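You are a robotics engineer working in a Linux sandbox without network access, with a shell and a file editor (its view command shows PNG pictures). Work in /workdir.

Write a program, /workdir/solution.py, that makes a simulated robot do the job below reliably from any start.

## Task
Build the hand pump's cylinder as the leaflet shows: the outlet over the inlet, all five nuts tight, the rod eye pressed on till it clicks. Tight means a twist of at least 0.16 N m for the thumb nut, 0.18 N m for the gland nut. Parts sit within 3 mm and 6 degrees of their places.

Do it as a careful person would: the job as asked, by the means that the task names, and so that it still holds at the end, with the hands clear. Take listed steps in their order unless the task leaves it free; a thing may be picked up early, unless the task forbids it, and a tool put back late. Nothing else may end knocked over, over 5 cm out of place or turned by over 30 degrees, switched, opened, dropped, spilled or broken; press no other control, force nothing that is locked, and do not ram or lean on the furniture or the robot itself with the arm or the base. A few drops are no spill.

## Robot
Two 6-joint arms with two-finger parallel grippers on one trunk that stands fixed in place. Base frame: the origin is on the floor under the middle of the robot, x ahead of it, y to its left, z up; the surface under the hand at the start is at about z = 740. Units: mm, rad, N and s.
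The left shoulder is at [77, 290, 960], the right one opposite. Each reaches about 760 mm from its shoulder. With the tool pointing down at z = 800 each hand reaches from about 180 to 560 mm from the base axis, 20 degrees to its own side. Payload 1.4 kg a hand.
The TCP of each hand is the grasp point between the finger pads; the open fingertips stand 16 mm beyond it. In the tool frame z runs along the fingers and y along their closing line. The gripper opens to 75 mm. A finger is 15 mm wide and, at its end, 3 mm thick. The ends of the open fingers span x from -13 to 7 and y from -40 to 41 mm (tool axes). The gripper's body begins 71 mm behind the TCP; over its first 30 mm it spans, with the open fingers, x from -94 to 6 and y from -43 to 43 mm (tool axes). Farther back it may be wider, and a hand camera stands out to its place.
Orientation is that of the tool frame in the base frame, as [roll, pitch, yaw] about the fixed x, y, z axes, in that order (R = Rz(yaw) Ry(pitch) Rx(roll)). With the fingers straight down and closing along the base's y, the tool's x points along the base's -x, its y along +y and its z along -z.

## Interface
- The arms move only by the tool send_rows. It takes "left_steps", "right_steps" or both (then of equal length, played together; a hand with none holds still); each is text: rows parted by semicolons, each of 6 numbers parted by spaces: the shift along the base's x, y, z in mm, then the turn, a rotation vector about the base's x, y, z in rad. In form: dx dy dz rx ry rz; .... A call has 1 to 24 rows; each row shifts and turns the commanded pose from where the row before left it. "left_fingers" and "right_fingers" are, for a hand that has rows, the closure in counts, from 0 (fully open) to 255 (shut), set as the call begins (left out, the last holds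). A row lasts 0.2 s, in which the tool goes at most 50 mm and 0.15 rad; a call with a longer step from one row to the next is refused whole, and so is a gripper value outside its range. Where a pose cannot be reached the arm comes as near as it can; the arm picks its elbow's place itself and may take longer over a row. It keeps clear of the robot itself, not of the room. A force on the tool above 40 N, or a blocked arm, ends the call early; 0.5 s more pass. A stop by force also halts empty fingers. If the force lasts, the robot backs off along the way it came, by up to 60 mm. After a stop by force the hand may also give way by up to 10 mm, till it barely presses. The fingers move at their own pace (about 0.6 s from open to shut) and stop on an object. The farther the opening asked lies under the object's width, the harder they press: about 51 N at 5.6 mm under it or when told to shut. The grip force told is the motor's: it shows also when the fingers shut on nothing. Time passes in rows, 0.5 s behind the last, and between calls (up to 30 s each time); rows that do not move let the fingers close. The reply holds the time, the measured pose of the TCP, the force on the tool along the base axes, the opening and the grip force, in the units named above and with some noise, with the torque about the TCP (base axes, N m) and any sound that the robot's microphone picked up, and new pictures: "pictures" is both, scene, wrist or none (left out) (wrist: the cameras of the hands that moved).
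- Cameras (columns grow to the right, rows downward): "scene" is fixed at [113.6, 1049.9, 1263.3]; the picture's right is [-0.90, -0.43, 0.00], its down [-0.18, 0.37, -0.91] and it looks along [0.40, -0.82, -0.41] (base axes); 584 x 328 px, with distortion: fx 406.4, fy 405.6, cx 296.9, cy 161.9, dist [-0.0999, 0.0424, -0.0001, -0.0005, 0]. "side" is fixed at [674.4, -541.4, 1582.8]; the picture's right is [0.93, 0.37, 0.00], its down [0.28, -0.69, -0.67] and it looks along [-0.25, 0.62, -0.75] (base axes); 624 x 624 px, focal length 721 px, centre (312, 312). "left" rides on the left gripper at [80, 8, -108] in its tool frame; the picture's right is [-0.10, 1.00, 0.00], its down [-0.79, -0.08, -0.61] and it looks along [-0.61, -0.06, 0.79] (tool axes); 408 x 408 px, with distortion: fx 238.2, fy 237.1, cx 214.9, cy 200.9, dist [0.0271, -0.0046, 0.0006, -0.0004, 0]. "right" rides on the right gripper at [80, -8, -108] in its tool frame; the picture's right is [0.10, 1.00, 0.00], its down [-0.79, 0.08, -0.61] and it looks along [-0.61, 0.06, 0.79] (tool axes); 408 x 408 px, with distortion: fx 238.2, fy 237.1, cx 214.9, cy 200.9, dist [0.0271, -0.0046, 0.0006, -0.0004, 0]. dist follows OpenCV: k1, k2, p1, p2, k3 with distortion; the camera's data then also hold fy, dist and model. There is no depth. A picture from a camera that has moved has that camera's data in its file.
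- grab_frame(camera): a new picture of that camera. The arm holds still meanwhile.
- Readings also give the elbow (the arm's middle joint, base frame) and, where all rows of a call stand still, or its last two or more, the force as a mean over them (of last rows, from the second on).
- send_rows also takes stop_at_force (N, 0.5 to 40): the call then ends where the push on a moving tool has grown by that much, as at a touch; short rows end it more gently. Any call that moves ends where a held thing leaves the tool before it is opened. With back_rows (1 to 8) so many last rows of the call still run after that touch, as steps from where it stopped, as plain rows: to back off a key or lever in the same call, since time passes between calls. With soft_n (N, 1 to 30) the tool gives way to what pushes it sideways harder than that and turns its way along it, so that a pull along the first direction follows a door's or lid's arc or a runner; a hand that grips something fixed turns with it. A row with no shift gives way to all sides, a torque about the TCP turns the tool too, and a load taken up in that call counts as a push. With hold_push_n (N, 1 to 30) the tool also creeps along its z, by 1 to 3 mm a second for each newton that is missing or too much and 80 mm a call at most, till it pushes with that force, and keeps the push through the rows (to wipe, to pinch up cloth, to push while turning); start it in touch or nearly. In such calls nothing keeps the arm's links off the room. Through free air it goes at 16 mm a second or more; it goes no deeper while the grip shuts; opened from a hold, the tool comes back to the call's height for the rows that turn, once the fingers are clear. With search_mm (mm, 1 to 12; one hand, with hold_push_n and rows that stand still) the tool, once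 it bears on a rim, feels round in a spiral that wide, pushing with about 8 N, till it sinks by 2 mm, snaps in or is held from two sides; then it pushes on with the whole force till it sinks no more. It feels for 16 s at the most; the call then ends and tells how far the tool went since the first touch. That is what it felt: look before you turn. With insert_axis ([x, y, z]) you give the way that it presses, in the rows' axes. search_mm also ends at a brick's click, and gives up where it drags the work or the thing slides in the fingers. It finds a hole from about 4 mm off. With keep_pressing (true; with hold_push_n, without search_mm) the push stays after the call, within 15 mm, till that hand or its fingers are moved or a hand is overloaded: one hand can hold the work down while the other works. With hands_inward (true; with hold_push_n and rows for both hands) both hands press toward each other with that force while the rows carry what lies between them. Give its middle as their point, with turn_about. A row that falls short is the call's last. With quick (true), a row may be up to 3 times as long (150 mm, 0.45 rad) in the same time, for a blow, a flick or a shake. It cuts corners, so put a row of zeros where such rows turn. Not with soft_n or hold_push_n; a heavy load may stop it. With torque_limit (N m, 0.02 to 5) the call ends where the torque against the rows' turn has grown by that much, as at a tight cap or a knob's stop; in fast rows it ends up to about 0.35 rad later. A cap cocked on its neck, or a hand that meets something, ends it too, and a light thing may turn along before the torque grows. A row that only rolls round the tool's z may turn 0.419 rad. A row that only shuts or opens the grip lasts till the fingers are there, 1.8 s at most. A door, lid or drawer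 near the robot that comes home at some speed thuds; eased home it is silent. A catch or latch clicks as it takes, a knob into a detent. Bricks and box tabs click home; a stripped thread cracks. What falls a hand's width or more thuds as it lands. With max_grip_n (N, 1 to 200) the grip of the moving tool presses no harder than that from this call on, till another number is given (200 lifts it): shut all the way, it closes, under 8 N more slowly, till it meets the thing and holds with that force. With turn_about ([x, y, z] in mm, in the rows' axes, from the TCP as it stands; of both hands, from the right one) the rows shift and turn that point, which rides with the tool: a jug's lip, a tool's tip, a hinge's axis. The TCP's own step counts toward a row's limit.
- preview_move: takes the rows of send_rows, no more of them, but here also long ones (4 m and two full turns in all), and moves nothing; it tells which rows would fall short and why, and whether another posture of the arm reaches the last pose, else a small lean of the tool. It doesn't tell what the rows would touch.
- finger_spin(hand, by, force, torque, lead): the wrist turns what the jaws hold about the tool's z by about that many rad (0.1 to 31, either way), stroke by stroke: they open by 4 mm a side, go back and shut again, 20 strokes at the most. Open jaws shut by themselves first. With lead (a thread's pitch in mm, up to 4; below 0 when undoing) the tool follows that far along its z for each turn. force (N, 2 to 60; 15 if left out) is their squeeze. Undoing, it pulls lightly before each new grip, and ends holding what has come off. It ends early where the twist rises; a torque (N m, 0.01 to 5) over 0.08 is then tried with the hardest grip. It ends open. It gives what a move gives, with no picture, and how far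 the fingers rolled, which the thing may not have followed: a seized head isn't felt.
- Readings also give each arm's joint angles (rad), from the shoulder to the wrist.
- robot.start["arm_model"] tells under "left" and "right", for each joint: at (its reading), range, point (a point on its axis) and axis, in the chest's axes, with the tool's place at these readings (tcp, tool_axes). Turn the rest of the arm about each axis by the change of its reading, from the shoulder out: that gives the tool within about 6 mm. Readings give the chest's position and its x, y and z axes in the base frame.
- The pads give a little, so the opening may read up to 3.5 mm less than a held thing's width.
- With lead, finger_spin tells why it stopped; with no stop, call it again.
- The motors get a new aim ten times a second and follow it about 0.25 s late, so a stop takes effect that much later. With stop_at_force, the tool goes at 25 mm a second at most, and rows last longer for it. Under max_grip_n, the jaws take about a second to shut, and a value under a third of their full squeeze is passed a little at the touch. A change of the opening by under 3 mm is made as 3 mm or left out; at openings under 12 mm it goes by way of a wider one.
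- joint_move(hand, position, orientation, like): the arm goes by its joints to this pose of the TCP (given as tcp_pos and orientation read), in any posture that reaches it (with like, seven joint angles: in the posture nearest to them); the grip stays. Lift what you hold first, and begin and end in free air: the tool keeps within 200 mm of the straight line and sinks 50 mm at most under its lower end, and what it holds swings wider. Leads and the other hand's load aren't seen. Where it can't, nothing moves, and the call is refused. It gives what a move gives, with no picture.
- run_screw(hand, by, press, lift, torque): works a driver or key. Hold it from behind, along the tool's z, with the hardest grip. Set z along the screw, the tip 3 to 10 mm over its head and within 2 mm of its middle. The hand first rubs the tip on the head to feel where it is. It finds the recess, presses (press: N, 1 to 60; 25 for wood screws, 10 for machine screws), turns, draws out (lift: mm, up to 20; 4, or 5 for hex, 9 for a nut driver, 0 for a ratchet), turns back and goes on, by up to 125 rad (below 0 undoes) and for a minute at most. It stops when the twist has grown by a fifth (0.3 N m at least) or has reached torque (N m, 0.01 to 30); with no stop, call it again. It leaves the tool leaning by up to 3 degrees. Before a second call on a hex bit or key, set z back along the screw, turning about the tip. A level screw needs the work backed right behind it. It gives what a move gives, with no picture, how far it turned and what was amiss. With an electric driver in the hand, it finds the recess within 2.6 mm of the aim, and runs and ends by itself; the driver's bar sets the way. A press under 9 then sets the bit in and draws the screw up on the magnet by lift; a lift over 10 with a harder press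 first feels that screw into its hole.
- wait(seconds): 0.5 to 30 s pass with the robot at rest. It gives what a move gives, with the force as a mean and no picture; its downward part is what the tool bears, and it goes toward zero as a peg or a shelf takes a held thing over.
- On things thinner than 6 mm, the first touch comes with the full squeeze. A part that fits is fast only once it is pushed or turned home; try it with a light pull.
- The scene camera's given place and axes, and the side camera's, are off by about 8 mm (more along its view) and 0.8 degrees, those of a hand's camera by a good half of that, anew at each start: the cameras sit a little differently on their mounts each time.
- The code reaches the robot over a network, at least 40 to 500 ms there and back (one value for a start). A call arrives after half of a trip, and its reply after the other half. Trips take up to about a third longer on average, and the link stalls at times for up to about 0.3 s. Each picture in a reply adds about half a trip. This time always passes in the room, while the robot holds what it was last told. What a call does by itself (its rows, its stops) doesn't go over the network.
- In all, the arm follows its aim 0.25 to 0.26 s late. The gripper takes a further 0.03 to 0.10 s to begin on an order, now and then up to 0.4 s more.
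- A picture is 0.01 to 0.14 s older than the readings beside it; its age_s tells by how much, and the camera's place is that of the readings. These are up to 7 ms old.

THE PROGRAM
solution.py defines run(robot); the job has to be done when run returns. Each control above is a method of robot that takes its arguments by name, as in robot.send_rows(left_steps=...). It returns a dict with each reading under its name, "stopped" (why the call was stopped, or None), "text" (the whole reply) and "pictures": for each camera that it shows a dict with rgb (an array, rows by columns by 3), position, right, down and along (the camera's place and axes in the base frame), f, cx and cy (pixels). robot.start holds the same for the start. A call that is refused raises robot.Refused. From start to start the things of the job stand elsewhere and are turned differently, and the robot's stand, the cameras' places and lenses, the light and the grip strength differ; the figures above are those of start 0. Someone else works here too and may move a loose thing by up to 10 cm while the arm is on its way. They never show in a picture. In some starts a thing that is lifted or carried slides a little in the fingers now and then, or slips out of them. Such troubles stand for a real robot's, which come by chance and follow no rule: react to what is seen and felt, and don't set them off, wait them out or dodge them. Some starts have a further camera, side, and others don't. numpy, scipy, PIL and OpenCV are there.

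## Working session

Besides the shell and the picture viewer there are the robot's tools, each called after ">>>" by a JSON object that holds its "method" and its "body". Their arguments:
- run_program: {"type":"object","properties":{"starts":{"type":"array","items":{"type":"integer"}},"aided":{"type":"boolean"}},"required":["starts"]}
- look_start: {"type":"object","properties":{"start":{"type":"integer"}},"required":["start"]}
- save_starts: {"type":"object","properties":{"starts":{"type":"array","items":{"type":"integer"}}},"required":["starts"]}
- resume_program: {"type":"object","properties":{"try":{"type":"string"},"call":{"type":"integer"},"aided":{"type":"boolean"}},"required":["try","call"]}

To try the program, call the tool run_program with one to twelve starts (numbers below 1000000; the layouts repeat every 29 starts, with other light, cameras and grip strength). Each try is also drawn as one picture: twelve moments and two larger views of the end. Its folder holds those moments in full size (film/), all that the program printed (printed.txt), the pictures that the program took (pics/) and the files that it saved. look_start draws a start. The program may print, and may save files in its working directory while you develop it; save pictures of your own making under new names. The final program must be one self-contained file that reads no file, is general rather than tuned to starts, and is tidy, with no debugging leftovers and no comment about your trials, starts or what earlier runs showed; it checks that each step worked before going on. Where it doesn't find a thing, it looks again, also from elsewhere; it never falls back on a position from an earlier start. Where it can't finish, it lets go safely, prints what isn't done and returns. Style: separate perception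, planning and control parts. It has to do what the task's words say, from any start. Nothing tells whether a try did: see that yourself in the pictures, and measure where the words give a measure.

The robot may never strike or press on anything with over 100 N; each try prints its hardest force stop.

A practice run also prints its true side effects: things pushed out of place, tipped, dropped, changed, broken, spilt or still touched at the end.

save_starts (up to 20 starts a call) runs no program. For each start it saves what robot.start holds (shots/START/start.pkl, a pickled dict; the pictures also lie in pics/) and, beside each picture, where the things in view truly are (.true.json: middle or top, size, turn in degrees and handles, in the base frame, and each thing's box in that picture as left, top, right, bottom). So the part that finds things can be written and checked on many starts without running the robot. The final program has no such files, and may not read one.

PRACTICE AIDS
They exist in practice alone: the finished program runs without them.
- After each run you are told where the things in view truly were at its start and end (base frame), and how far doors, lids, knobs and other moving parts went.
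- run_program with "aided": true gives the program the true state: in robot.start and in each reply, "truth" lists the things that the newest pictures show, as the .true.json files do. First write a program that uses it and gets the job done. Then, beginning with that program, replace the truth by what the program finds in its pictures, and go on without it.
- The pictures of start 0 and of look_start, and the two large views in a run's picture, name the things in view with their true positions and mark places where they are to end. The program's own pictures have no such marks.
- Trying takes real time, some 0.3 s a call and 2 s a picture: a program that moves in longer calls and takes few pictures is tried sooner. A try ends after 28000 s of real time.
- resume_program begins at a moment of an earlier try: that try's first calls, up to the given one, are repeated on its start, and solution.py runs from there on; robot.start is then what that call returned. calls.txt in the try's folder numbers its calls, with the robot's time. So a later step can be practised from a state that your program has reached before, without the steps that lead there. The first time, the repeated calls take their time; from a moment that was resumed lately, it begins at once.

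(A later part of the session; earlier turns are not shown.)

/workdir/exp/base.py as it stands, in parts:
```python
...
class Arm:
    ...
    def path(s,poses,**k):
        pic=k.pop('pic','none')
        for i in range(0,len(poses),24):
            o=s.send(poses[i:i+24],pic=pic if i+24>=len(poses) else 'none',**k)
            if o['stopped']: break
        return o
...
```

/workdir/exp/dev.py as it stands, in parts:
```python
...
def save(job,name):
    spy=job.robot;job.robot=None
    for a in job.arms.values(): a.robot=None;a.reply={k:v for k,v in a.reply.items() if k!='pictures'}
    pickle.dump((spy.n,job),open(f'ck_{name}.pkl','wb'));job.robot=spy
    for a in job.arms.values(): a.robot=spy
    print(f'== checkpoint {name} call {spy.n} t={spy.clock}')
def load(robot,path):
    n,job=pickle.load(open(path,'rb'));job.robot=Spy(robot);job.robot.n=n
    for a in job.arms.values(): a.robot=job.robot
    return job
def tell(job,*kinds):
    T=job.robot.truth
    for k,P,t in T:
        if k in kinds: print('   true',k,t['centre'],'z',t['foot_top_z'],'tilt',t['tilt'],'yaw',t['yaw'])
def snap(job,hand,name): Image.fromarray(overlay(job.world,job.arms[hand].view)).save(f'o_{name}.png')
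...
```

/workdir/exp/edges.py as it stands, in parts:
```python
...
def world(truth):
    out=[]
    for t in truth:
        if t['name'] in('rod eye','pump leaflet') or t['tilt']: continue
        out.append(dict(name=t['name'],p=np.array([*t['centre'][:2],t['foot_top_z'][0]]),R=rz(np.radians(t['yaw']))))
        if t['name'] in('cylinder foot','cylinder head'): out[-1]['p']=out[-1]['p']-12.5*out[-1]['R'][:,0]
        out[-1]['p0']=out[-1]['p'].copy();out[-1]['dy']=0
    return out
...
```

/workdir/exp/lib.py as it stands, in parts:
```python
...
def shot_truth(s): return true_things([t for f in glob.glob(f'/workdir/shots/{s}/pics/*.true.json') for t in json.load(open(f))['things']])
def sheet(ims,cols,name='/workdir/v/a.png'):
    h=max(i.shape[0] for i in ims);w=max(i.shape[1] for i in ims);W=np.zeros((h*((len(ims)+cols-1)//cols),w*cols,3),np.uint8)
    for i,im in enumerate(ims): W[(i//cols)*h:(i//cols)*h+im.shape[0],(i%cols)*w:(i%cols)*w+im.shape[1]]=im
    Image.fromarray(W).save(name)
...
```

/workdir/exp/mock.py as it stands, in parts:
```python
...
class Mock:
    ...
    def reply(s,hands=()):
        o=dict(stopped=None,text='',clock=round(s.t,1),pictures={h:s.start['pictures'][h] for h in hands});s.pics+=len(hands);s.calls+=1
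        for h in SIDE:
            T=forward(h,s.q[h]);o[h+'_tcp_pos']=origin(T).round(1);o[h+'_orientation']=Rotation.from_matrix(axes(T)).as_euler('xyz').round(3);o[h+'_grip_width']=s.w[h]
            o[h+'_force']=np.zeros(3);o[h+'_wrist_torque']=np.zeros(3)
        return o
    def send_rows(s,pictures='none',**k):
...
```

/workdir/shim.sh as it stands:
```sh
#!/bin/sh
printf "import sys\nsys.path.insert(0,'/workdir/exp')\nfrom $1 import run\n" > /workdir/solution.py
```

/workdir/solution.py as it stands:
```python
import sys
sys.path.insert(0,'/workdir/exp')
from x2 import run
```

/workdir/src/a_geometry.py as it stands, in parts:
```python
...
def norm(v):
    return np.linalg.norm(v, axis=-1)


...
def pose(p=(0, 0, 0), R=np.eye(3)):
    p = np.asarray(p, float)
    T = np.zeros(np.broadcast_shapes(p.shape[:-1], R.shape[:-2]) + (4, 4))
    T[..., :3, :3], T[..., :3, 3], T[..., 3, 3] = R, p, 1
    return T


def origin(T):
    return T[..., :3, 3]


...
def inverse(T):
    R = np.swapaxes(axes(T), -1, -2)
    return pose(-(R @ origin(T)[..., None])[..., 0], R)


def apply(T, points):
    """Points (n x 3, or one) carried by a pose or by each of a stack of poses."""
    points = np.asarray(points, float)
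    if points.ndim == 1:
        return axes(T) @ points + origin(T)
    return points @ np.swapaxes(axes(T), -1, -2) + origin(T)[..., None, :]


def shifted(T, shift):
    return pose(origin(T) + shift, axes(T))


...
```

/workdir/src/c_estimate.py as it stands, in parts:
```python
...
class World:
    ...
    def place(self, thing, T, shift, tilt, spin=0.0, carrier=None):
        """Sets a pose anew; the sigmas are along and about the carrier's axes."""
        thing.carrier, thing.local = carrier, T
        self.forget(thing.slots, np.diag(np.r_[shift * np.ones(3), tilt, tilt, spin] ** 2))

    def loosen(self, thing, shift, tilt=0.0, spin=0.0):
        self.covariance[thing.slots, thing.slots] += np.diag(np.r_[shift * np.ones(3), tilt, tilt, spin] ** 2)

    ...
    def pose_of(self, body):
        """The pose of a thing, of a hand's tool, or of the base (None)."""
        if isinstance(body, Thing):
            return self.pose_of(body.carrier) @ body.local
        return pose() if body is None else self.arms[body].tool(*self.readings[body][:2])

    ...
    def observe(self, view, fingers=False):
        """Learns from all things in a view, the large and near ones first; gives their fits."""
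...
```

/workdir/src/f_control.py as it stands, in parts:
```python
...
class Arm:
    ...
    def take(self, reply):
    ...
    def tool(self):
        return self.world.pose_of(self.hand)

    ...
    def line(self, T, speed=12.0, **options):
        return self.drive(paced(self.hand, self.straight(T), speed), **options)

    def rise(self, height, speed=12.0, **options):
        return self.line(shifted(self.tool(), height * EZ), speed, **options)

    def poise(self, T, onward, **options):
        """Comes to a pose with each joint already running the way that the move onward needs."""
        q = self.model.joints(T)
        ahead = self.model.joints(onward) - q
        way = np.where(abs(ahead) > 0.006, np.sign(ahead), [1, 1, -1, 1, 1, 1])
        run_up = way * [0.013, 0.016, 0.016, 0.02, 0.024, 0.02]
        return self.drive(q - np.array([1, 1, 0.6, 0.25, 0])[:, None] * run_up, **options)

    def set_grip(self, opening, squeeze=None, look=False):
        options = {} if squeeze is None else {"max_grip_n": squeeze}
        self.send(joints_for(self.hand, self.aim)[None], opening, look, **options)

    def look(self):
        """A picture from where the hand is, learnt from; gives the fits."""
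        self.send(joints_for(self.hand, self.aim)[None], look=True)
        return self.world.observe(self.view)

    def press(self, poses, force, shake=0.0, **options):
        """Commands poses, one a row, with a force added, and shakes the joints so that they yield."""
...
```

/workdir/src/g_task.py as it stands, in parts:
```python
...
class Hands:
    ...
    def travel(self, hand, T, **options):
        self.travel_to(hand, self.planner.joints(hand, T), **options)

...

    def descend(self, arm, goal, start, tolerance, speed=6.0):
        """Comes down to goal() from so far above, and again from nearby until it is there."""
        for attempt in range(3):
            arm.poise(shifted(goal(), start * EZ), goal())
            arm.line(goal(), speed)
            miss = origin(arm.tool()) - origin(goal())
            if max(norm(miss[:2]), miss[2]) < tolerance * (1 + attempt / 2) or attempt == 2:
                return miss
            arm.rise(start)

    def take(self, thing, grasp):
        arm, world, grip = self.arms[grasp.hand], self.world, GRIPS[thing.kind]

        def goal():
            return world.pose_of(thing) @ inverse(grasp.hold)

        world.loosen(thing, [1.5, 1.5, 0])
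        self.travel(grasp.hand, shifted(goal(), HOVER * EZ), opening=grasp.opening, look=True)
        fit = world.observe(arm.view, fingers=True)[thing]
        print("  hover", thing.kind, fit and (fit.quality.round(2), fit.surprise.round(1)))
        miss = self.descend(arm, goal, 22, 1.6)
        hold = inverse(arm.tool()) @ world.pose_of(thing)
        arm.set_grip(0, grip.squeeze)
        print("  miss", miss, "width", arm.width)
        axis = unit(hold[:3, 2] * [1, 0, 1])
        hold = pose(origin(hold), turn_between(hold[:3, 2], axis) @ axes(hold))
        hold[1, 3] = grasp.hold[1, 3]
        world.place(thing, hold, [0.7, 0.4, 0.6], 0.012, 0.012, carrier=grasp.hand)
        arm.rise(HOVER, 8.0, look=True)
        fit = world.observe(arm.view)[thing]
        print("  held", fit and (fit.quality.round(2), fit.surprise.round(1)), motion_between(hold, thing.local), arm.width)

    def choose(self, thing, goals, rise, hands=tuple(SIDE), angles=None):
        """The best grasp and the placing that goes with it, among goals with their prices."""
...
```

>>> {"method": "resume_program", "body": {"try": "012_start26", "call": 59, "aided": true}}

```text
start 26: the program ran to its end; ended at 213 s after 12 calls; force stops 0; side effects: pump barrel is still touched; picture: runs/013_start26/film.png
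truly, at the start (base frame, mm): valve ball middle [371.0, -73.0, 761.0], turned -136.0 degrees; barrel seal middle [415.0, 43.0, 762.0], turned 3.0 degrees; clear barrel middle [407.0, 551.0, 797.0], turned -161.0 degrees; pump piston middle [521.0, 286.0, 821.0], turned 180.0 degrees; valve disc middle [422.0, -41.0, 762.0], turned 3.0 degrees; cylinder head middle [351.0, 408.0, 757.0], turned -161.0 degrees; gland seal middle [354.0, 55.0, 762.0], turned 3.0 degrees; rubber buffer middle [199.0, 60.0, 745.0], turned 130.0 degrees; thumb nut middle [347.0, 126.0, 747.0], turned 96.0 degrees; thumb nut middle [506.0, -69.0, 747.0], turned 87.0 degrees; thumb nut middle [239.0, 246.0, 747.0], turned 70.0 degrees; thumb nut middle [222.0, -40.0, 747.0], turned -83.0 degrees; gland nut middle [539.0, 133.0, 748.0], turned 156.0 degrees; rod eye middle [374.0, -151.0, 756.0], turned -85.0 degrees; parts board middle [361.0, -30.0, 752.0], turned -87.0 degrees; cylinder foot middle [375.0, 228.0, 824.0], turned -90.0 degrees
truly, at the end (base frame, mm): valve ball middle [374.0, 240.0, 772.0], turned -130.0 degrees; barrel seal middle [375.0, 237.0, 779.0], turned 62.0 degrees; clear barrel middle [373.0, 241.0, 869.0], turned 161.0 degrees; pump piston middle [521.0, 286.0, 821.0], turned 180.0 degrees; valve disc middle [422.0, -41.0, 762.0], turned 3.0 degrees; cylinder head middle [351.0, 408.0, 757.0], turned -161.0 degrees; gland seal middle [354.0, 55.0, 762.0], turned 3.0 degrees; rubber buffer middle [199.0, 60.0, 745.0], turned 130.0 degrees; thumb nut middle [347.0, 126.0, 747.0], turned 96.0 degrees; thumb nut middle [506.0, -69.0, 747.0], turned 87.0 degrees; thumb nut middle [239.0, 246.0, 747.0], turned 70.0 degrees; thumb nut middle [222.0, -40.0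, 747.0], turned -83.0 degrees; gland nut middle [539.0, 133.0, 748.0], turned 156.0 degrees; rod eye middle [374.0, -151.0, 756.0], turned -85.0 degrees; cylinder foot middle [375.0, 228.0, 824.0], turned -90.0 degrees; parts board middle [361.0, -30.0, 752.0], turned -87.0 degrees
[[ -6.12 -23.48 -15.42 -14.91 -11.13 -10.34]
 [  8.52  11.79  11.25   9.93  12.11  11.38]]
   tool [359.83 259.68 955.26] lag [ 14.  24. -73.  73.  24.  14.] F [ 0.3  1.2 -0.3] w 10.2
[60] every row is in reach
every row is in reach
  jm tool [359.65 259.69 955.12] lag [-1.  3. -2.  2. -6. -4.] F [0.5 0.1 0.5] w 10.0
   tool [359.88 259.25 946.23] lag [  5.  15.  13. -15.   7.   8.] F [0.4 0.5 0.6] w 10.0
   tool [361.75 258.42 956.37] lag [  7. -27. -10.  12.  12.  10.] F [-0.2  0.7 -1.9] w 10.0
0.9863346533263626 [ 37.46  -0.   110.49] [-0.34 -0.   -0.94] 0.9943099021911621
  hover barrel (np.float64(0.58), np.float64(0.8))
  miss [ 0.69 -0.45  1.51] width 52.8
  held (np.float64(0.59), np.float64(5.1)) [-0.36 -0.31 -0.6   0.    0.   -0.  ] 52.8
{'barrel': np.float64(0.76), 'board': np.float64(0.97), 'foot': np.float64(0.64), 'piston': np.float64(0.8), 'head': np.float64(0.89), 'barrel seal': np.float64(0.51), 'disc': np.float64(0.81), 'gland nut': np.float64(0.96), 'thumb nut': np.float64(0.86), 'buffer': None, 'ball': None, 'gland seal': None}
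   true barrel [372.0, 240.0, 972.0] z [914.0, 1031.0] tilt 1 yaw 160.0
[371.65 240.69 915.  ]
{'board': np.float64(0.97), 'foot': np.float64(0.61), 'barrel': np.float64(0.79), 'piston': np.float64(0.78), 'head': np.float64(0.94), 'barrel seal': np.float64(0.48), 'disc': None, 'thumb nut': np.float64(0.78), 'gland nut': np.float64(0.96), 'buffer': None, 'ball': None, 'gland seal': np.float64(0.8)}
   true barrel seal [375.0, 237.0, 779.0] z [758.0, 800.0] tilt 30 yaw 62.0
   true barrel [373.0, 241.0, 869.0] z [811.0, 927.0] tilt 0 yaw 161.0
[372.92 241.13 811.55] [374.89 240.4  740.15]
== checkpoint barrel_low call 71 t=212.9
```

```bash
cd /workdir && python -c "
import sys;sys.path.insert(0,'exp')
from lib import *
sheet([np.array(Image.open(f'runs/013_start26/o_{n}.png')) for n in ('held','low')],2)"
```

```text
(no output)
```

View /workdir/v/a.png

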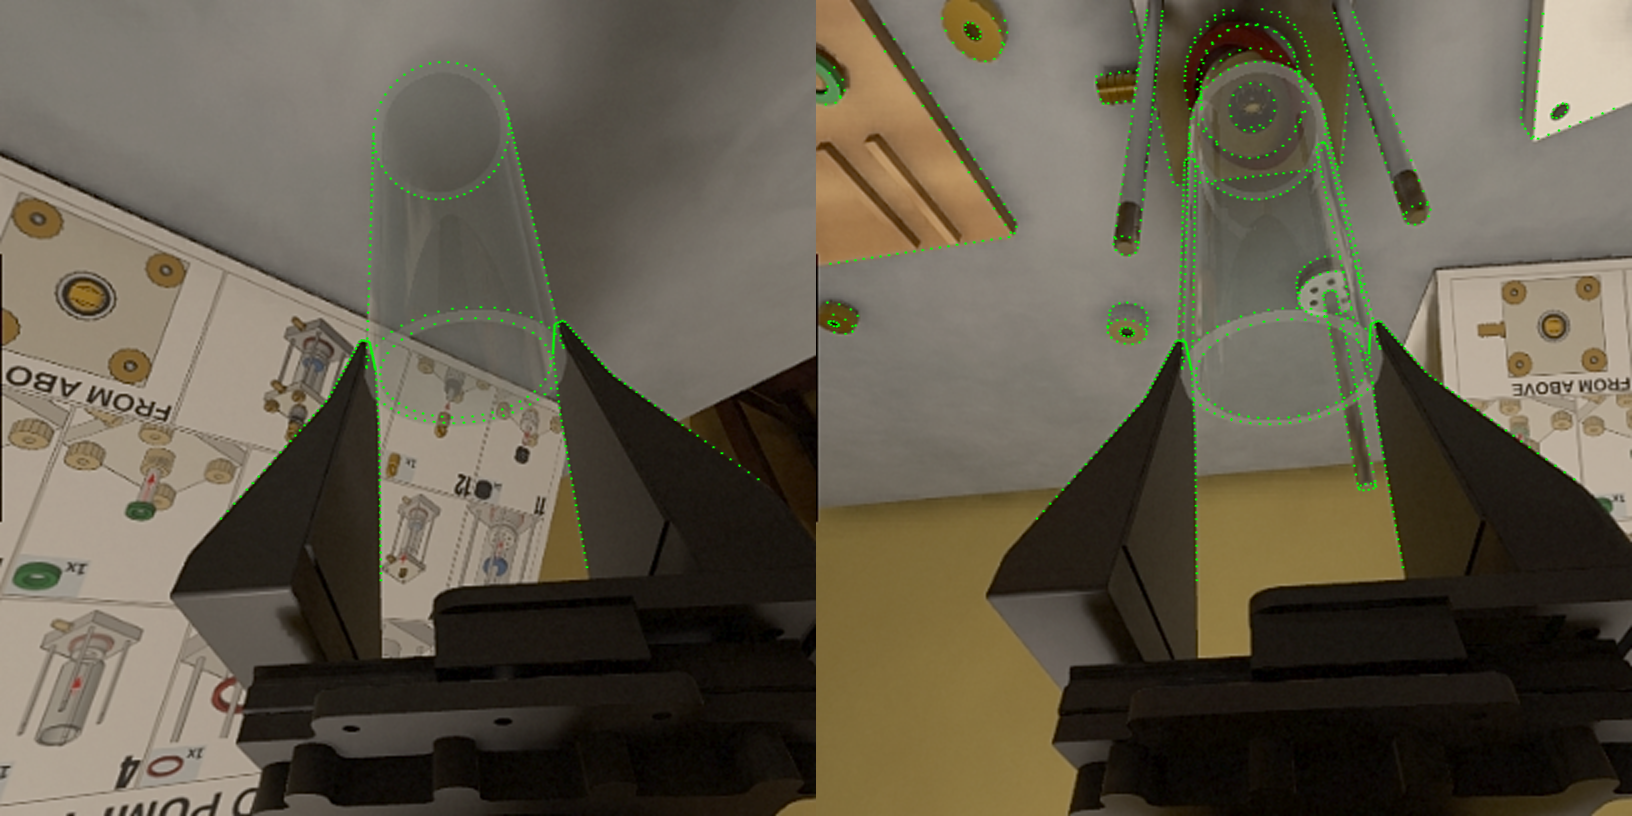

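```bash
cd /workdir && cat >> exp/dev.py <<'E'
def state(a,tag=''):
    r=a.reply;h=a.hand
    print(f'  {tag} t={r["clock"]} tool',origin(a.tool()),'lag',(a.lag*1e3).round(),'F',np.array(r[h+'_force']),'w',a.width)
def rel_of(job,th):
    W=job.world;T=inverse(W.pose_of(W.the('foot')))@W.pose_of(th);return np.r_[origin(T),np.degrees(T[:2,2])]
E
cat > exp/x2.py <<'E'
from dev import *
def run(robot):
    job=load(robot,'/workdir/runs/013_start26/ck_barrel_low.pkl');W=job.world;F=W.the('foot')
    a=job.arms['left'];th=W.the('barrel');tool=lambda:W.pose_of(F)@job.rel@inverse(th.local)
    a.poise(shifted(tool(),43*EZ),tool())
    for z in (32,27,22,17,12,6,0):
        a.line(shifted(tool(),z*EZ),5,free=False,look=True);W.observe(a.view);state(a,z);print('  rel',rel_of(job,th));tell(job,'barrel','barrel seal')
    snap(job,'left','a');save(job,'barrel_down')
    o=job.robot.send_rows(left_steps='0 0 0 0 0 0;0 0 0 0 0 0',hold_push_n=6,search_mm=4,insert_axis=[0,0,-1],pictures='wrist');a.take(o);W.observe(a.view);state(a,'search');print('  rel',rel_of(job,th));tell(job,'barrel','barrel seal','foot')
    print(o['text'][-500:])
    snap(job,'left','b')
E

```

```text
(no output)
```

>>> {"method": "resume_program", "body": {"try": "013_start26", "call": 71, "aided": true}}

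```text
start 26: the program ran to its end; ended at 246 s after 9 calls; force stops 0; side effects: pump barrel is still touched; pump foot is still touched; picture: runs/014_start26/film.png
truly, at the start (base frame, mm): valve ball middle [371.0, -73.0, 761.0], turned -136.0 degrees; barrel seal middle [415.0, 43.0, 762.0], turned 3.0 degrees; clear barrel middle [407.0, 551.0, 797.0], turned -161.0 degrees; pump piston middle [521.0, 286.0, 821.0], turned 180.0 degrees; valve disc middle [422.0, -41.0, 762.0], turned 3.0 degrees; cylinder head middle [351.0, 408.0, 757.0], turned -161.0 degrees; gland seal middle [354.0, 55.0, 762.0], turned 3.0 degrees; rubber buffer middle [199.0, 60.0, 745.0], turned 130.0 degrees; thumb nut middle [347.0, 126.0, 747.0], turned 96.0 degrees; thumb nut middle [506.0, -69.0, 747.0], turned 87.0 degrees; thumb nut middle [239.0, 246.0, 747.0], turned 70.0 degrees; thumb nut middle [222.0, -40.0, 747.0], turned -83.0 degrees; gland nut middle [539.0, 133.0, 748.0], turned 156.0 degrees; rod eye middle [374.0, -151.0, 756.0], turned -85.0 degrees; parts board middle [361.0, -30.0, 752.0], turned -87.0 degrees; cylinder foot middle [375.0, 228.0, 824.0], turned -90.0 degrees
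truly, at the end (base frame, mm): valve ball middle [376.0, 240.0, 773.0], turned -129.0 degrees; barrel seal middle [381.0, 235.0, 783.0], turned 79.0 degrees; clear barrel middle [384.0, 241.0, 846.0], turned 164.0 degrees; pump piston middle [521.0, 286.0, 821.0], turned 180.0 degrees; valve disc middle [422.0, -41.0, 762.0], turned 3.0 degrees; cylinder head middle [351.0, 408.0, 757.0], turned -161.0 degrees; gland seal middle [354.0, 55.0, 762.0], turned 3.0 degrees; rubber buffer middle [199.0, 60.0, 745.0], turned 130.0 degrees; thumb nut middle [347.0, 126.0, 747.0], turned 96.0 degrees; thumb nut middle [506.0, -69.0, 747.0], turned 87.0 degrees; thumb nut middle [239.0, 246.0, 747.0], turned 70.0 degrees; thumb nut middle [222.0, -40.0, 747.0], turned -83.0 degrees; gland nut middle [539.0, 133.0, 748.0], turned 156.0 degrees; rod eye middle [374.0, -151.0, 756.0], turned -85.0 degrees; cylinder foot middle [375.0, 228.0, 824.0], turned -90.0 degrees; parts board middle [361.0, -30.0, 752.0], turned -87.0 degrees
0] tilt 30 yaw 62.0
   true barrel [374.0, 239.0, 851.0] z [793.0, 909.0] tilt 0 yaw 161.0
  22 t=220.0 tool [372.82 241.09 907.53] lag [ -8.  13.  20. -28. -13.  -8.] F [ 0.7 -0.3  1.6] w 52.8
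  rel [-0.83  0.13 50.92  0.1   0.11]
   true barrel seal [375.0, 236.0, 782.0] z [768.0, 796.0] tilt 18 yaw 64.0
   true barrel [375.0, 241.0, 848.0] z [790.0, 906.0] tilt 0 yaw 161.0
  17 t=222.0 tool [372.69 242.21 905.06] lag [ -6.  20.  24. -35. -15.  13.] F [-0.4  0.3  5. ] w 52.8
  rel [-2.06  0.24 48.55  0.16 -0.02]
   true barrel seal [375.0, 236.0, 786.0] z [784.0, 789.0] tilt 0 yaw 65.0
   true barrel [375.0, 242.0, 846.0] z [788.0, 904.0] tilt 0 yaw 161.0
  12 t=223.9 tool [373.35 241.92 904.93] lag [  8.  27.  38. -52. -19.  13.] F [-0.8  0.  11.2] w 52.8
  rel [-2.11  1.24 48.51  0.33 -0.19]
   true barrel seal [375.0, 236.0, 786.0] z [784.0, 789.0] tilt 0 yaw 65.0
   true barrel [375.0, 242.0, 846.0] z [788.0, 904.0] tilt 0 yaw 161.0
  6 t=226.1 tool [375.85 241.4  904.77] lag [  4.  41.  42. -52. -26.  11.] F [-3.2  1.5 11.7] w 52.8
  rel [-1.78  6.32 48.36  0.48 -1.4 ]
   true barrel seal [375.0, 236.0, 786.0] z [783.0, 789.0] tilt 1 yaw 66.0
   true barrel [377.0, 242.0, 846.0] z [788.0, 904.0] tilt 1 yaw 161.0
  0 t=228.4 tool [390.98 240.83 903.74] lag [ -6.  50.  39.  13. -30.  12.] F [ 0.2  0.4 10.8] w 52.8
  rel [ 0.09 29.49 47.95 -0.13 -5.36]
   true barrel seal [377.0, 235.0, 788.0] z [780.0, 795.0] tilt 9 yaw 68.0
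   true barrel [386.0, 241.0, 847.0] z [785.0, 908.0] tilt 9 yaw 163.0
== checkpoint barrel_down call 79 t=228.4
[80] the left tool went since the first touch: [-1.6, 0.0, -0.4]
  search t=246.2 tool [390.59 240.15 903.38] lag [  -4.  -22.  136. -102.  -13.   13.] F [-5.7  2.9  5.8] w 52.6
  rel [ 0.47 18.34 46.98 -0.   -0.15]
   true barrel seal [381.0, 235.0, 783.0] z [768.0, 797.0] tilt 19 yaw 79.0
   true barrel [384.0, 241.0, 846.0] z [785.0, 908.0] tilt 9 yaw 164.0
   true foot [375.0, 228.0, 824.0] z [740.0, 908.0] tilt 0 yaw -90.0
 2.799]
right_force: [1.7, -0.4, 0.7]
right_mean force: [1.74, -0.38, 0.83]
right_wrist_torque: [-0.05, 0.02, -0.03]
right_grip_width: 75.0
right_gripper_force: 0.0
right_joint angles: [-0.356, -0.113, 0.0, 1.965, 1.274, 1.573, -0.014]
right_elbow: [51.0, -297.1, 1222.0]
left joints allow a turn about the tool's z of: [2.269, -1.92]
the left tool went since the first touch: [-1.6, 0.0, -0.4]
chest position: [-0.1, 0.0, 960.3]
chest axes: [[1.0, 0.0, 0.0002], [0.0, 1.0, 0.0], [-0.0002, 0.0, 1.0]]
```

```bash
cd /workdir && python - <<'E'
s=open('src/g_task.py').read()
old=s[s.index("    def descend("):s.index("    def take(")]
new='''    def descend(self, arm, goal, start, tolerance, attempts=3, look=False):
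        """Comes down to goal() from so far above, and again from there until it is near enough."""
        bias = np.zeros(3)
        for attempt in range(attempts):
            arm.poise(shifted(goal(), bias + start * EZ), shifted(goal(), bias))
            arm.line(shifted(goal(), bias), 6.0, look=look)
            if look:
                self.world.observe(arm.view)
            miss = origin(arm.tool()) - origin(goal())
            print("    miss", miss, bias)
            if max(norm(miss[:2]), abs(miss[2]) - 0.6) < tolerance * (1 + attempt / attempts) or attempt == attempts - 1:
                return miss
            bias -= np.clip(miss, -2, 2) / (attempt + 2)
            arm.rise(start)

'''
open('src/g_task.py','w').write(s.replace(old,new))
E
cat > exp/x1.py <<'E'
from dev import *
def run(robot):
    job=load(robot,'/workdir/runs/011_start26/ck_ball.pkl');kind='barrel seal'
    W=job.world;th=W.the(kind);F=W.the('foot')
    c,g,goal=job.choose(th,[(W.pose_of(F)@pose([0,0,z]),.08*z) for z in range(90,125,4)],TABLE+180,('left',))
    print(kind,c,g.hand,origin(goal),origin(g.hold));a=job.arms[g.hand]
    job.take(th,g);job.rel=rel=inverse(W.pose_of(F))@goal;tool=lambda:W.pose_of(F)@rel@inverse(th.local)
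    up=TABLE+180-goal[2,3]
    job.travel(g.hand,shifted(tool(),up*EZ),look=True);W.observe(a.view)
    a.poise(shifted(tool(),(up-5)*EZ),tool());a.line(shifted(tool(),15*EZ),10,look=True);W.observe(a.view)
    save(job,'seal_over')
    job.descend(a,tool,15,.35,10,True);tell(job,kind,'foot');print(' est',origin(W.pose_of(th)),origin(W.pose_of(F)),rel_of(job,th))
    a.set_grip(14);a.look();tell(job,kind,'foot')
    a.rise(up,look=True);snap(job,g.hand,kind+'1');tell(job,kind,'foot');save(job,'seal')
E
./shim.sh x1
```

```text
(no output)
```

>>> {"method": "resume_program", "body": {"try": "011_start26", "call": 39, "aided": true}}

```text
start 26: the program ran to its end; ended at 197 s after 25 calls; force stops 0; side effects: none; picture: runs/015_start26/film.png
truly, at the start (base frame, mm): valve ball middle [371.0, -73.0, 761.0], turned -136.0 degrees; barrel seal middle [415.0, 43.0, 762.0], turned 3.0 degrees; clear barrel middle [407.0, 551.0, 797.0], turned -161.0 degrees; pump piston middle [521.0, 286.0, 821.0], turned 180.0 degrees; valve disc middle [422.0, -41.0, 762.0], turned 3.0 degrees; cylinder head middle [351.0, 408.0, 757.0], turned -161.0 degrees; gland seal middle [354.0, 55.0, 762.0], turned 3.0 degrees; rubber buffer middle [199.0, 60.0, 745.0], turned 130.0 degrees; thumb nut middle [347.0, 126.0, 747.0], turned 96.0 degrees; thumb nut middle [506.0, -69.0, 747.0], turned 87.0 degrees; thumb nut middle [239.0, 246.0, 747.0], turned 70.0 degrees; thumb nut middle [222.0, -40.0, 747.0], turned -83.0 degrees; gland nut middle [539.0, 133.0, 748.0], turned 156.0 degrees; rod eye middle [374.0, -151.0, 756.0], turned -85.0 degrees; parts board middle [361.0, -30.0, 752.0], turned -87.0 degrees; cylinder foot middle [375.0, 228.0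, 824.0], turned -90.0 degrees
truly, at the end (base frame, mm): valve ball middle [374.0, 240.0, 772.0], turned -130.0 degrees; barrel seal middle [375.0, 240.0, 782.0], turned 26.0 degrees; clear barrel middle [407.0, 551.0, 797.0], turned -161.0 degrees; pump piston middle [521.0, 286.0, 821.0], turned 180.0 degrees; valve disc middle [423.0, -42.0, 762.0], turned 3.0 degrees; cylinder head middle [351.0, 408.0, 757.0], turned -161.0 degrees; gland seal middle [356.0, 55.0, 762.0], turned 3.0 degrees; rubber buffer middle [199.0, 60.0, 745.0], turned 130.0 degrees; thumb nut middle [347.0, 126.0, 747.0], turned 96.0 degrees; thumb nut middle [506.0, -69.0, 747.0], turned 87.0 degrees; thumb nut middle [239.0, 246.0, 747.0], turned 70.0 degrees; thumb nut middle [222.0, -40.0, 747.0], turned -83.0 degrees; gland nut middle [539.0, 133.0, 748.0], turned 156.0 degrees; rod eye middle [374.0, -151.0, 756.0], turned -84.0 degrees; cylinder foot middle [375.0, 228.0, 824.0], turned -90.0 degrees; parts board middle [363.0, -30.0, 752.0], turned -87.0 degrees
barrel seal 11.002646862855052 left [374.66 240.65 862.26] [  4.5  -25.7   14.73]
  hover barrel seal (np.float64(0.89), np.float64(2.1))
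    miss [-0.49 -0.65  2.19] [0. 0. 0.]
  miss [-0.49 -0.65  2.19] width 4.0
  held (np.float64(0.77), np.float64(7.8)) [-1.66  0.27 -0.22  0.    0.01 -0.  ] 4.0
== checkpoint seal_over call 47 t=167.3
    miss [ 0.67 -0.66 -1.75] [0. 0. 0.]
    miss [-0.03  0.53  0.57] [-0.33  0.33  0.87]
    miss [-0.8   0.31 -0.1 ] [-0.32  0.15  0.68]
    miss [-0.5  -0.36  0.2 ] [-0.12  0.07  0.71]
    miss [0.33 0.02 0.3 ] [-0.02  0.15  0.67]
   true barrel seal [376.0, 240.0, 863.0] z [861.0, 866.0] tilt 0 yaw 24.0
   true foot [375.0, 228.0, 824.0] z [740.0, 908.0] tilt 0 yaw -90.0
 est [374.9  240.71 862.25] [374.64 240.48 739.96] [ -0.17   0.38 122.29   0.15   0.23]
   true barrel seal [375.0, 240.0, 782.0] z [776.0, 787.0] tilt 6 yaw 26.0
   true foot [375.0, 228.0, 824.0] z [740.0, 908.0] tilt 0 yaw -90.0
   true barrel seal [375.0, 240.0, 782.0] z [776.0, 787.0] tilt 6 yaw 26.0
   true foot [375.0, 228.0, 824.0] z [740.0, 908.0] tilt 0 yaw -90.0
== checkpoint seal call 64 t=197.1
```

```bash
cd /workdir && ls runs/015_start26/pics | tail -5 && python -c "
import sys;sys.path.insert(0,'exp')
from lib import *
fs=sorted(glob.glob('runs/015_start26/pics/*left.png'))
ims=[np.array(Image.open(f).convert('RGB')) for f in (fs[0],fs[1],fs[-2])]
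sheet([cv2.resize((255*(i[60:260,100:300]/255.)**.7).astype(np.uint8),None,fx=2.5,fy=2.5,interpolation=cv2.INTER_CUBIC) for i in ims],3)"
```

```text
081_left.png
083_left.json
083_left.png
084_left.json
084_left.png
```

View /workdir/v/a.png

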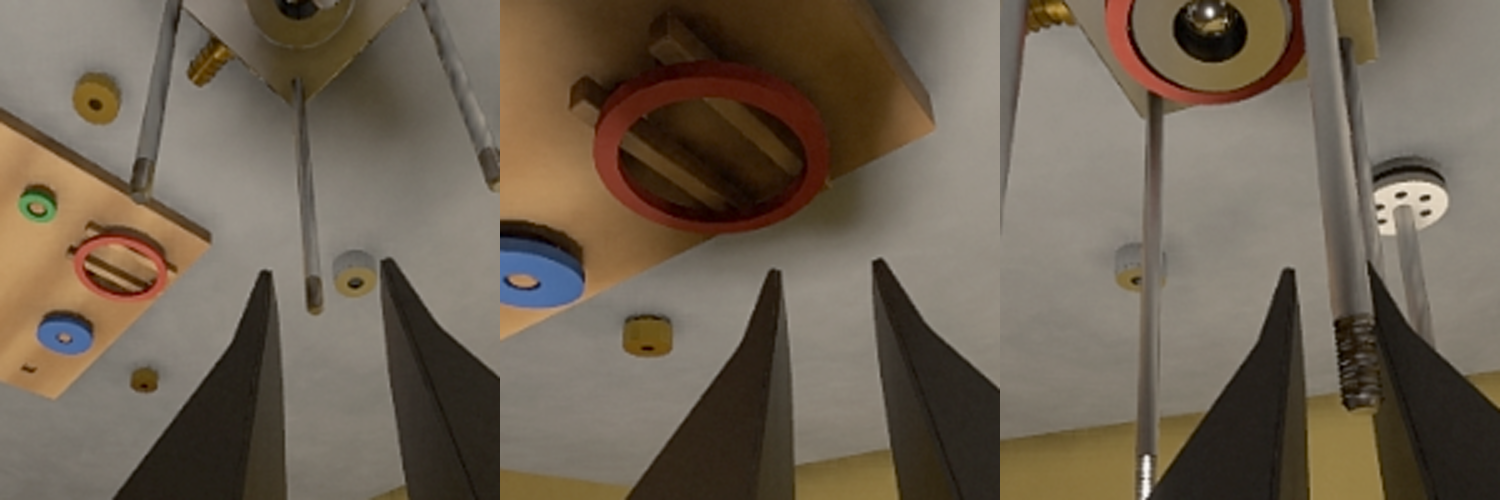

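```bash
cd /workdir && sed -i '/print("    miss", miss, bias)/d' src/g_task.py && cat > exp/x2.py <<'E'
from dev import *
def run(robot):
    job=load(robot,'/workdir/runs/015_start26/ck_seal.pkl');W=job.world;F=W.the('foot');a=job.arms['left']
    th=W.the('barrel');W.place(W.the('barrel seal'),pose([0,0,40]),[1,1,5],.05,carrier=F)
    c,g,goal=job.choose(th,[(W.pose_of(F)@pose([0,0,26.2]),0)],TABLE+178,('left',))
    job.take(th,g);job.rel=rel=inverse(W.pose_of(F))@goal;tool=lambda z=0:shifted(W.pose_of(F)@rel@inverse(th.local),z*EZ)
    job.travel('left',tool(152),look=True);W.observe(a.view)
    a.poise(tool(145),tool());a.line(tool(36),10,look=True);W.observe(a.view);snap(job,'left','low')
    save(job,'barrel_low')
    print(job.descend(a,lambda:tool(24),12,.5,6,True));tell(job,'barrel','barrel seal')
    for z in (20,16):
        a.line(tool(z),3,free=False,look=True);W.observe(a.view);state(a,z);print('  rel',rel_of(job,th));tell(job,'barrel','barrel seal')
    for f in (3,3,6,6,10):
        z=rel_of(job,th)[2]-26.2
        a.press([tool(z-1)]*4,-f*EZ,.6);a.look();state(a,f);print('  rel',rel_of(job,th));tell(job,'barrel','barrel seal')
    snap(job,'left','a');save(job,'barrel_down')
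E
./shim.sh x2
```

```text
(no output)
```

>>> {"method": "resume_program", "body": {"try": "015_start26", "call": 64, "aided": true}}

```text
start 26: the program ran to its end; ended at 261 s after 34 calls; force stops 0; side effects: pump barrel is still touched; picture: runs/016_start26/film.png
truly, at the start (base frame, mm): valve ball middle [371.0, -73.0, 761.0], turned -136.0 degrees; barrel seal middle [415.0, 43.0, 762.0], turned 3.0 degrees; clear barrel middle [407.0, 551.0, 797.0], turned -161.0 degrees; pump piston middle [521.0, 286.0, 821.0], turned 180.0 degrees; valve disc middle [422.0, -41.0, 762.0], turned 3.0 degrees; cylinder head middle [351.0, 408.0, 757.0], turned -161.0 degrees; gland seal middle [354.0, 55.0, 762.0], turned 3.0 degrees; rubber buffer middle [199.0, 60.0, 745.0], turned 130.0 degrees; thumb nut middle [347.0, 126.0, 747.0], turned 96.0 degrees; thumb nut middle [506.0, -69.0, 747.0], turned 87.0 degrees; thumb nut middle [239.0, 246.0, 747.0], turned 70.0 degrees; thumb nut middle [222.0, -40.0, 747.0], turned -83.0 degrees; gland nut middle [539.0, 133.0, 748.0], turned 156.0 degrees; rod eye middle [374.0, -151.0, 756.0], turned -85.0 degrees; parts board middle [361.0, -30.0, 752.0], turned -87.0 degrees; cylinder foot middle [375.0, 228.0, 824.0], turned -90.0 degrees
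truly, at the end (base frame, mm): valve ball middle [374.0, 240.0, 772.0], turned -130.0 degrees; barrel seal middle [375.0, 240.0, 781.0], turned 26.0 degrees; clear barrel middle [378.0, 240.0, 842.0], turned 165.0 degrees; pump piston middle [521.0, 286.0, 821.0], turned 180.0 degrees; valve disc middle [423.0, -42.0, 762.0], turned 3.0 degrees; cylinder head middle [351.0, 408.0, 757.0], turned -161.0 degrees; gland seal middle [356.0, 55.0, 762.0], turned 3.0 degrees; rubber buffer middle [199.0, 60.0, 745.0], turned 130.0 degrees; thumb nut middle [347.0, 126.0, 747.0], turned 96.0 degrees; thumb nut middle [506.0, -69.0, 747.0], turned 87.0 degrees; thumb nut middle [239.0, 246.0, 747.0], turned 70.0 degrees; thumb nut middle [222.0, -40.0, 747.0], turned -83.0 degrees; gland nut middle [539.0, 133.0, 748.0], turned 156.0 degrees; rod eye middle [374.0, -151.0, 756.0], turned -84.0 degrees; cylinder foot middle [375.0, 228.0, 824.0], turned -90.0 degrees; parts board middle [363.0, -30.0, 752.0], turned -87.0 degrees
  hover barrel (np.float64(0.59), np.float64(0.6))
  miss [ 1.09 -0.42  1.21] width 52.8
  held (np.float64(0.61), np.float64(3.7)) [ 0.99 -0.11 -0.22  0.    0.   -0.  ] 52.8
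== checkpoint barrel_low call 72 t=218.7
[ 0.55  0.4  -0.78]
   true barrel seal [375.0, 240.0, 782.0] z [776.0, 787.0] tilt 6 yaw 26.0
   true barrel [375.0, 241.0, 846.0] z [789.0, 904.0] tilt 0 yaw 164.0
  20 t=244.6 tool [375.27 240.73 904.96] lag [ 10.  10.  16. -23.  15.  12.] F [-0.1  0.7  0.6] w 52.4
  rel [ 0.09  1.89 47.51 -0.14 -0.17]
   true barrel seal [375.0, 240.0, 782.0] z [776.0, 787.0] tilt 6 yaw 26.0
   true barrel [376.0, 240.0, 844.0] z [787.0, 902.0] tilt 0 yaw 164.0
  16 t=246.6 tool [377.8  240.94 904.06] lag [ 11.  14.  23. -21.  10.  11.] F [0.6 0.5 2.6] w 52.4
  rel [-0.37  5.78 46.65 -0.02 -0.81]
   true barrel seal [375.0, 240.0, 782.0] z [776.0, 787.0] tilt 6 yaw 26.0
   true barrel [378.0, 241.0, 844.0] z [785.0, 902.0] tilt 1 yaw 164.0
  3 t=249.5 tool [378.26 240.91 904.19] lag [ 1.  4.  9. 13. -4.  1.] F [-1.4 -1.2  0.8] w 52.4
  rel [-0.54  6.46 46.8   0.09 -0.92]
   true barrel seal [375.0, 240.0, 782.0] z [776.0, 787.0] tilt 6 yaw 26.0
   true barrel [378.0, 241.0, 843.0] z [785.0, 902.0] tilt 1 yaw 164.0
  3 t=252.4 tool [378.18 240.83 904.19] lag [ 0.  4.  8. 13. -4.  0.] F [1.2 0.3 0.1] w 52.4
  rel [-0.46  6.4  46.81  0.09 -0.92]
   true barrel seal [375.0, 240.0, 782.0] z [776.0, 787.0] tilt 6 yaw 26.0
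   true barrel [378.0, 241.0, 843.0] z [785.0, 902.0] tilt 1 yaw 164.0
  6 t=255.2 tool [378.09 240.71 904.01] lag [-0. 15. 17. 19. -5. -1.] F [-1.2  0.6  2.1] w 52.4
  rel [-0.37  6.4  46.64  0.1  -0.96]
   true barrel seal [375.0, 240.0, 782.0] z [776.0, 787.0] tilt 6 yaw 26.0
   true barrel [378.0, 241.0, 843.0] z [785.0, 902.0] tilt 1 yaw 164.0
  6 t=258.1 tool [378.29 240.78 903.98] lag [ 0. 15. 18. 18. -5. -0.] F [ 0.  -0.7  2.7] w 52.4
  rel [-0.42  6.6  46.63  0.1  -0.96]
   true barrel seal [375.0, 240.0, 782.0] z [776.0, 787.0] tilt 6 yaw 26.0
   true barrel [378.0, 241.0, 843.0] z [785.0, 902.0] tilt 2 yaw 165.0
  10 t=261.0 tool [378.3  240.91 902.35] lag [ 1. 26. 30. 26. -5. -0.] F [ 1.5 -0.5  5.7] w 52.4
  rel [-0.4   6.29 45.04  0.11 -0.89]
   true barrel seal [375.0, 240.0, 781.0] z [777.0, 786.0] tilt 4 yaw 26.0
   true barrel [378.0, 240.0, 842.0] z [783.0, 900.0] tilt 2 yaw 165.0
== checkpoint barrel_down call 98 t=261.0
```

```bash
cd /workdir && head -c 1500 runs/016_start26/printed.txt
```

```text
  hover barrel (np.float64(0.59), np.float64(0.6))
  miss [ 1.09 -0.42  1.21] width 52.8
  held (np.float64(0.61), np.float64(3.7)) [ 0.99 -0.11 -0.22  0.    0.   -0.  ] 52.8
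== checkpoint barrel_low call 72 t=218.7
[ 0.55  0.4  -0.78]
   true barrel seal [375.0, 240.0, 782.0] z [776.0, 787.0] tilt 6 yaw 26.0
   true barrel [375.0, 241.0, 846.0] z [789.0, 904.0] tilt 0 yaw 164.0
  20 t=244.6 tool [375.27 240.73 904.96] lag [ 10.  10.  16. -23.  15.  12.] F [-0.1  0.7  0.6] w 52.4
  rel [ 0.09  1.89 47.51 -0.14 -0.17]
   true barrel seal [375.0, 240.0, 782.0] z [776.0, 787.0] tilt 6 yaw 26.0
   true barrel [376.0, 240.0, 844.0] z [787.0, 902.0] tilt 0 yaw 164.0
  16 t=246.6 tool [377.8  240.94 904.06] lag [ 11.  14.  23. -21.  10.  11.] F [0.6 0.5 2.6] w 52.4
  rel [-0.37  5.78 46.65 -0.02 -0.81]
   true barrel seal [375.0, 240.0, 782.0] z [776.0, 787.0] tilt 6 yaw 26.0
   true barrel [378.0, 241.0, 844.0] z [785.0, 902.0] tilt 1 yaw 164.0
  3 t=249.5 tool [378.26 240.91 904.19] lag [ 1.  4.  9. 13. -4.  1.] F [-1.4 -1.2  0.8] w 52.4
  rel [-0.54  6.46 46.8   0.09 -0.92]
   true barrel seal [375.0, 240.0, 782.0] z [776.0, 787.0] tilt 6 yaw 26.0
   true barrel [378.0, 241.0, 843.0] z [785.0, 902.0] tilt 1 yaw 164.0
  3 t=252.4 tool [378.18 240.83 904.19] lag [ 0.  4.  8. 13. -4.  0.] F [1.2 0.3 0.1] w 52.4
  rel [-0.46  6.4  46.81  0.09 -0.92]
   true barrel seal [375.0, 240.0, 782.0] z [776.0, 787.0] tilt 6 yaw 26.0
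   true barrel [378.0, 241.0, 843.0] z [785.0, 902.0] tilt 1 
```

```bash
cd /workdir && cat > /tmp/a.py <<'E'
import sys;sys.path.insert(0,'exp')
from lib import *
cands=[]
for run,s in (('005_start0',0),('004_start0',0),('004_start4',4),('004_start6',6),('011_start26',26)):
    F=[T for k,T,t in shot_truth(s) if k=='foot'][0];c=apply(F,[0,0,35])
    for f in sorted(glob.glob(f'runs/{run}/pics/*.json')):
        if 'true' in f or not('left' in f or 'right' in f): continue
        j=json.load(open(f));d=c-np.array(j['position']);x,y,z=[d@np.array(j[k]) for k in('right','down','along')]
        u,v=j['cx']+j['f']*x/z,j['cy']+j['f']*y/z
        if z>0 and 30<u<378 and 30<v<200: cands.append((z/max(norm(d[:2])/norm(d),.1),f,u,v,z))
cands.sort();ims=[]
for c,f,u,v,z in cands[:8]:
    im=np.array(Image.open(f[:-5]+'.png').convert('RGB'));r=int(238*50/z)
    ims.append(cv2.resize((255*(cv2.getRectSubPix(im,(2*r,2*r),(u,v))/255.)**.6).astype(np.uint8),(380,380),interpolation=cv2.INTER_CUBIC));print(f,round(z))
sheet(ims,4)
E
python /tmp/a.py
```

```text
runs/005_start0/pics/086_left.json 143
runs/005_start0/pics/084_left.json 149
runs/005_start0/pics/087_left.json 151
runs/005_start0/pics/088_left.json 170
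runs/005_start0/pics/089_left.json 192
runs/005_start0/pics/091_left.json 212
runs/005_start0/pics/092_left.json 235
runs/005_start0/pics/083_left.json 236
```

View /workdir/v/a.png

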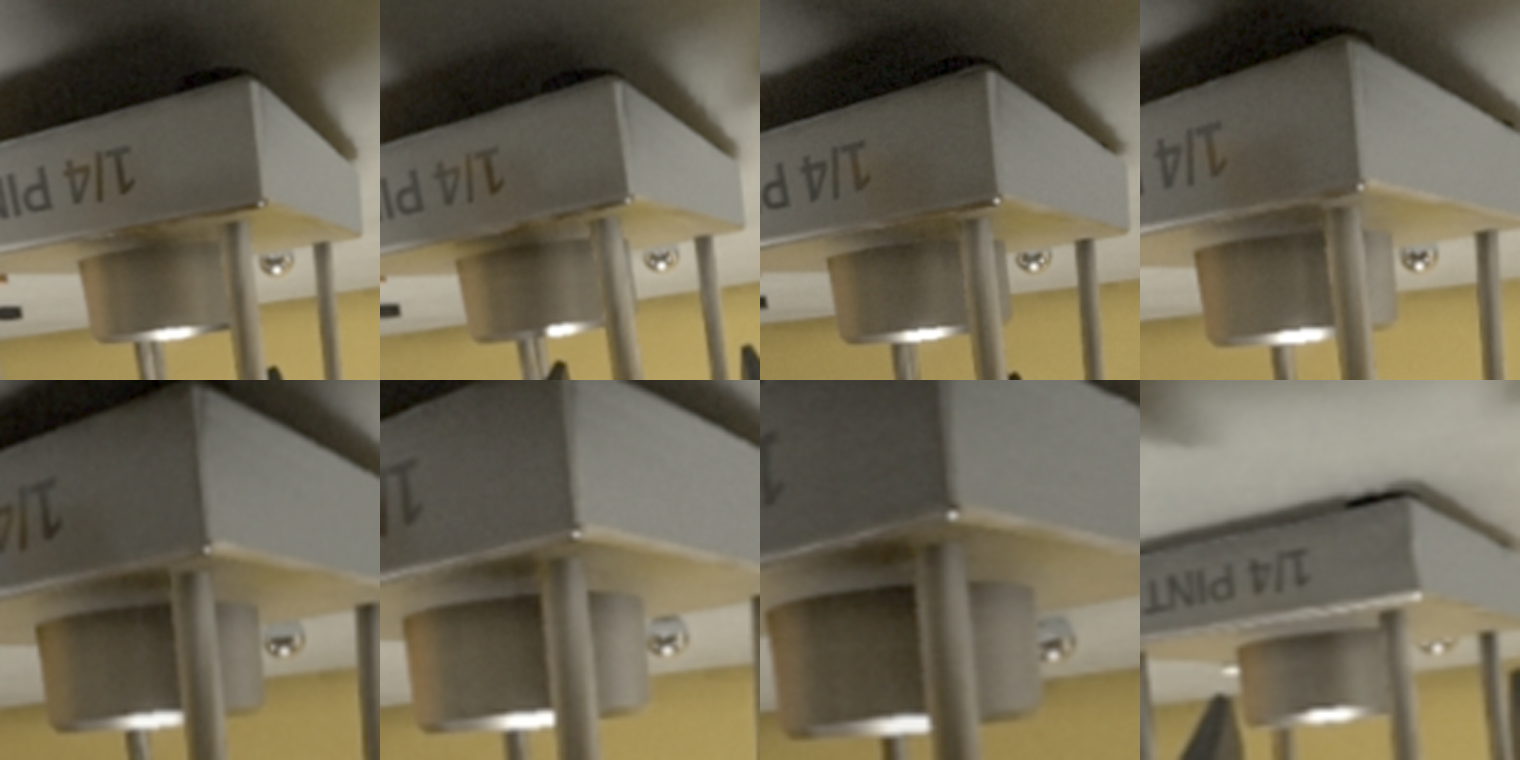

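```bash
cd /workdir && cat >> exp/dev.py <<'E'
def brief(job,*kinds):
    T=job.robot.truth;return ' | '.join(f"{k} {[int(v) for v in t['centre']]} z{int(t['foot_top_z'][0])} tilt{t['tilt']}" for k,P,t in T if k in kinds)
def loose_look(job,a,th):
    job.world.loosen(th,.3,.01);a.look()
E
cat > exp/x2.py <<'E'
from dev import *
def run(robot):
    job=load(robot,'/workdir/runs/016_start26/ck_barrel_low.pkl');W=job.world;F=W.the('foot');a=job.arms['left']
    th=W.the('barrel');rel=job.rel;tool=lambda z=0:shifted(W.pose_of(F)@rel@inverse(th.local),z*EZ)
    a.set_grip(0,45)
    print(job.descend(a,lambda:tool(21.5),12,.5,5,True),rel_of(job,th),brief(job,'barrel','barrel seal'))
    save(job,'barrel_touch')
    for f in (6,10,14,18,24):
        z=rel_of(job,th)[2]-26.2
        a.press([tool(z-1)]*5,-f*EZ,1);loose_look(job,a,th);print(f,a.reply['left_force'],rel_of(job,th),brief(job,'barrel','barrel seal'))
    snap(job,'left','a');save(job,'barrel_down')
E
```

```text
(no output)
```

>>> {"method": "resume_program", "body": {"try": "016_start26", "call": 72, "aided": true}}

```text
start 26: the program ran to its end; ended at 239 s after 13 calls; force stops 0; side effects: pump barrel is still touched; picture: runs/017_start26/film.png
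truly, at the start (base frame, mm): valve ball middle [371.0, -73.0, 761.0], turned -136.0 degrees; barrel seal middle [415.0, 43.0, 762.0], turned 3.0 degrees; clear barrel middle [407.0, 551.0, 797.0], turned -161.0 degrees; pump piston middle [521.0, 286.0, 821.0], turned 180.0 degrees; valve disc middle [422.0, -41.0, 762.0], turned 3.0 degrees; cylinder head middle [351.0, 408.0, 757.0], turned -161.0 degrees; gland seal middle [354.0, 55.0, 762.0], turned 3.0 degrees; rubber buffer middle [199.0, 60.0, 745.0], turned 130.0 degrees; thumb nut middle [347.0, 126.0, 747.0], turned 96.0 degrees; thumb nut middle [506.0, -69.0, 747.0], turned 87.0 degrees; thumb nut middle [239.0, 246.0, 747.0], turned 70.0 degrees; thumb nut middle [222.0, -40.0, 747.0], turned -83.0 degrees; gland nut middle [539.0, 133.0, 748.0], turned 156.0 degrees; rod eye middle [374.0, -151.0, 756.0], turned -85.0 degrees; parts board middle [361.0, -30.0, 752.0], turned -87.0 degrees; cylinder foot middle [375.0, 228.0, 824.0], turned -90.0 degrees
truly, at the end (base frame, mm): valve ball middle [374.0, 240.0, 772.0], turned -130.0 degrees; barrel seal middle [375.0, 240.0, 765.0], turned 25.0 degrees; clear barrel middle [375.0, 241.0, 825.0], turned 161.0 degrees; pump piston middle [521.0, 286.0, 821.0], turned 180.0 degrees; valve disc middle [423.0, -42.0, 762.0], turned 3.0 degrees; cylinder head middle [351.0, 408.0, 757.0], turned -161.0 degrees; gland seal middle [356.0, 55.0, 762.0], turned 3.0 degrees; rubber buffer middle [199.0, 60.0, 745.0], turned 130.0 degrees; thumb nut middle [347.0, 126.0, 747.0], turned 96.0 degrees; thumb nut middle [506.0, -69.0, 747.0], turned 87.0 degrees; thumb nut middle [239.0, 246.0, 747.0], turned 70.0 degrees; thumb nut middle [222.0, -40.0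, 747.0], turned -83.0 degrees; gland nut middle [539.0, 133.0, 748.0], turned 156.0 degrees; rod eye middle [374.0, -151.0, 756.0], turned -84.0 degrees; cylinder foot middle [375.0, 228.0, 824.0], turned -90.0 degrees; parts board middle [363.0, -30.0, 752.0], turned -87.0 degrees
[-0.14  0.27  0.83] [-0.68 -0.67 48.54  0.17  0.36] barrel seal [375, 240, 782] z776 tilt6 | barrel [374, 241, 846] z788 tilt0
== checkpoint barrel_touch call 75 t=223.4
6 [1.0, -0.6, 2.9] [-1.12 -1.92 45.4   0.22  0.73] barrel seal [375, 240, 782] z778 tilt3 | barrel [373, 241, 843] z785 tilt1
10 [-1.3, -0.2, 10.0] [-0.51 -1.91 42.87  0.03  0.48] barrel seal [375, 240, 781] z778 tilt0 | barrel [373, 241, 841] z783 tilt0
14 [-0.3, 0.1, 14.7] [-0.48 -0.07 41.45  0.07 -0.36] barrel seal [375, 240, 779] z776 tilt1 | barrel [374, 241, 839] z781 tilt1
18 [-0.2, -0.5, 12.1] [-0.36  0.29 34.53  0.19  0.07] barrel seal [376, 240, 772] z769 tilt0 | barrel [375, 241, 832] z774 tilt0
24 [-1.6, 0.6, 18.9] [-0.53  0.84 27.48  0.03  0.04] barrel seal [375, 240, 765] z763 tilt0 | barrel [375, 241, 825] z767 tilt0
== checkpoint barrel_down call 85 t=239.0
```

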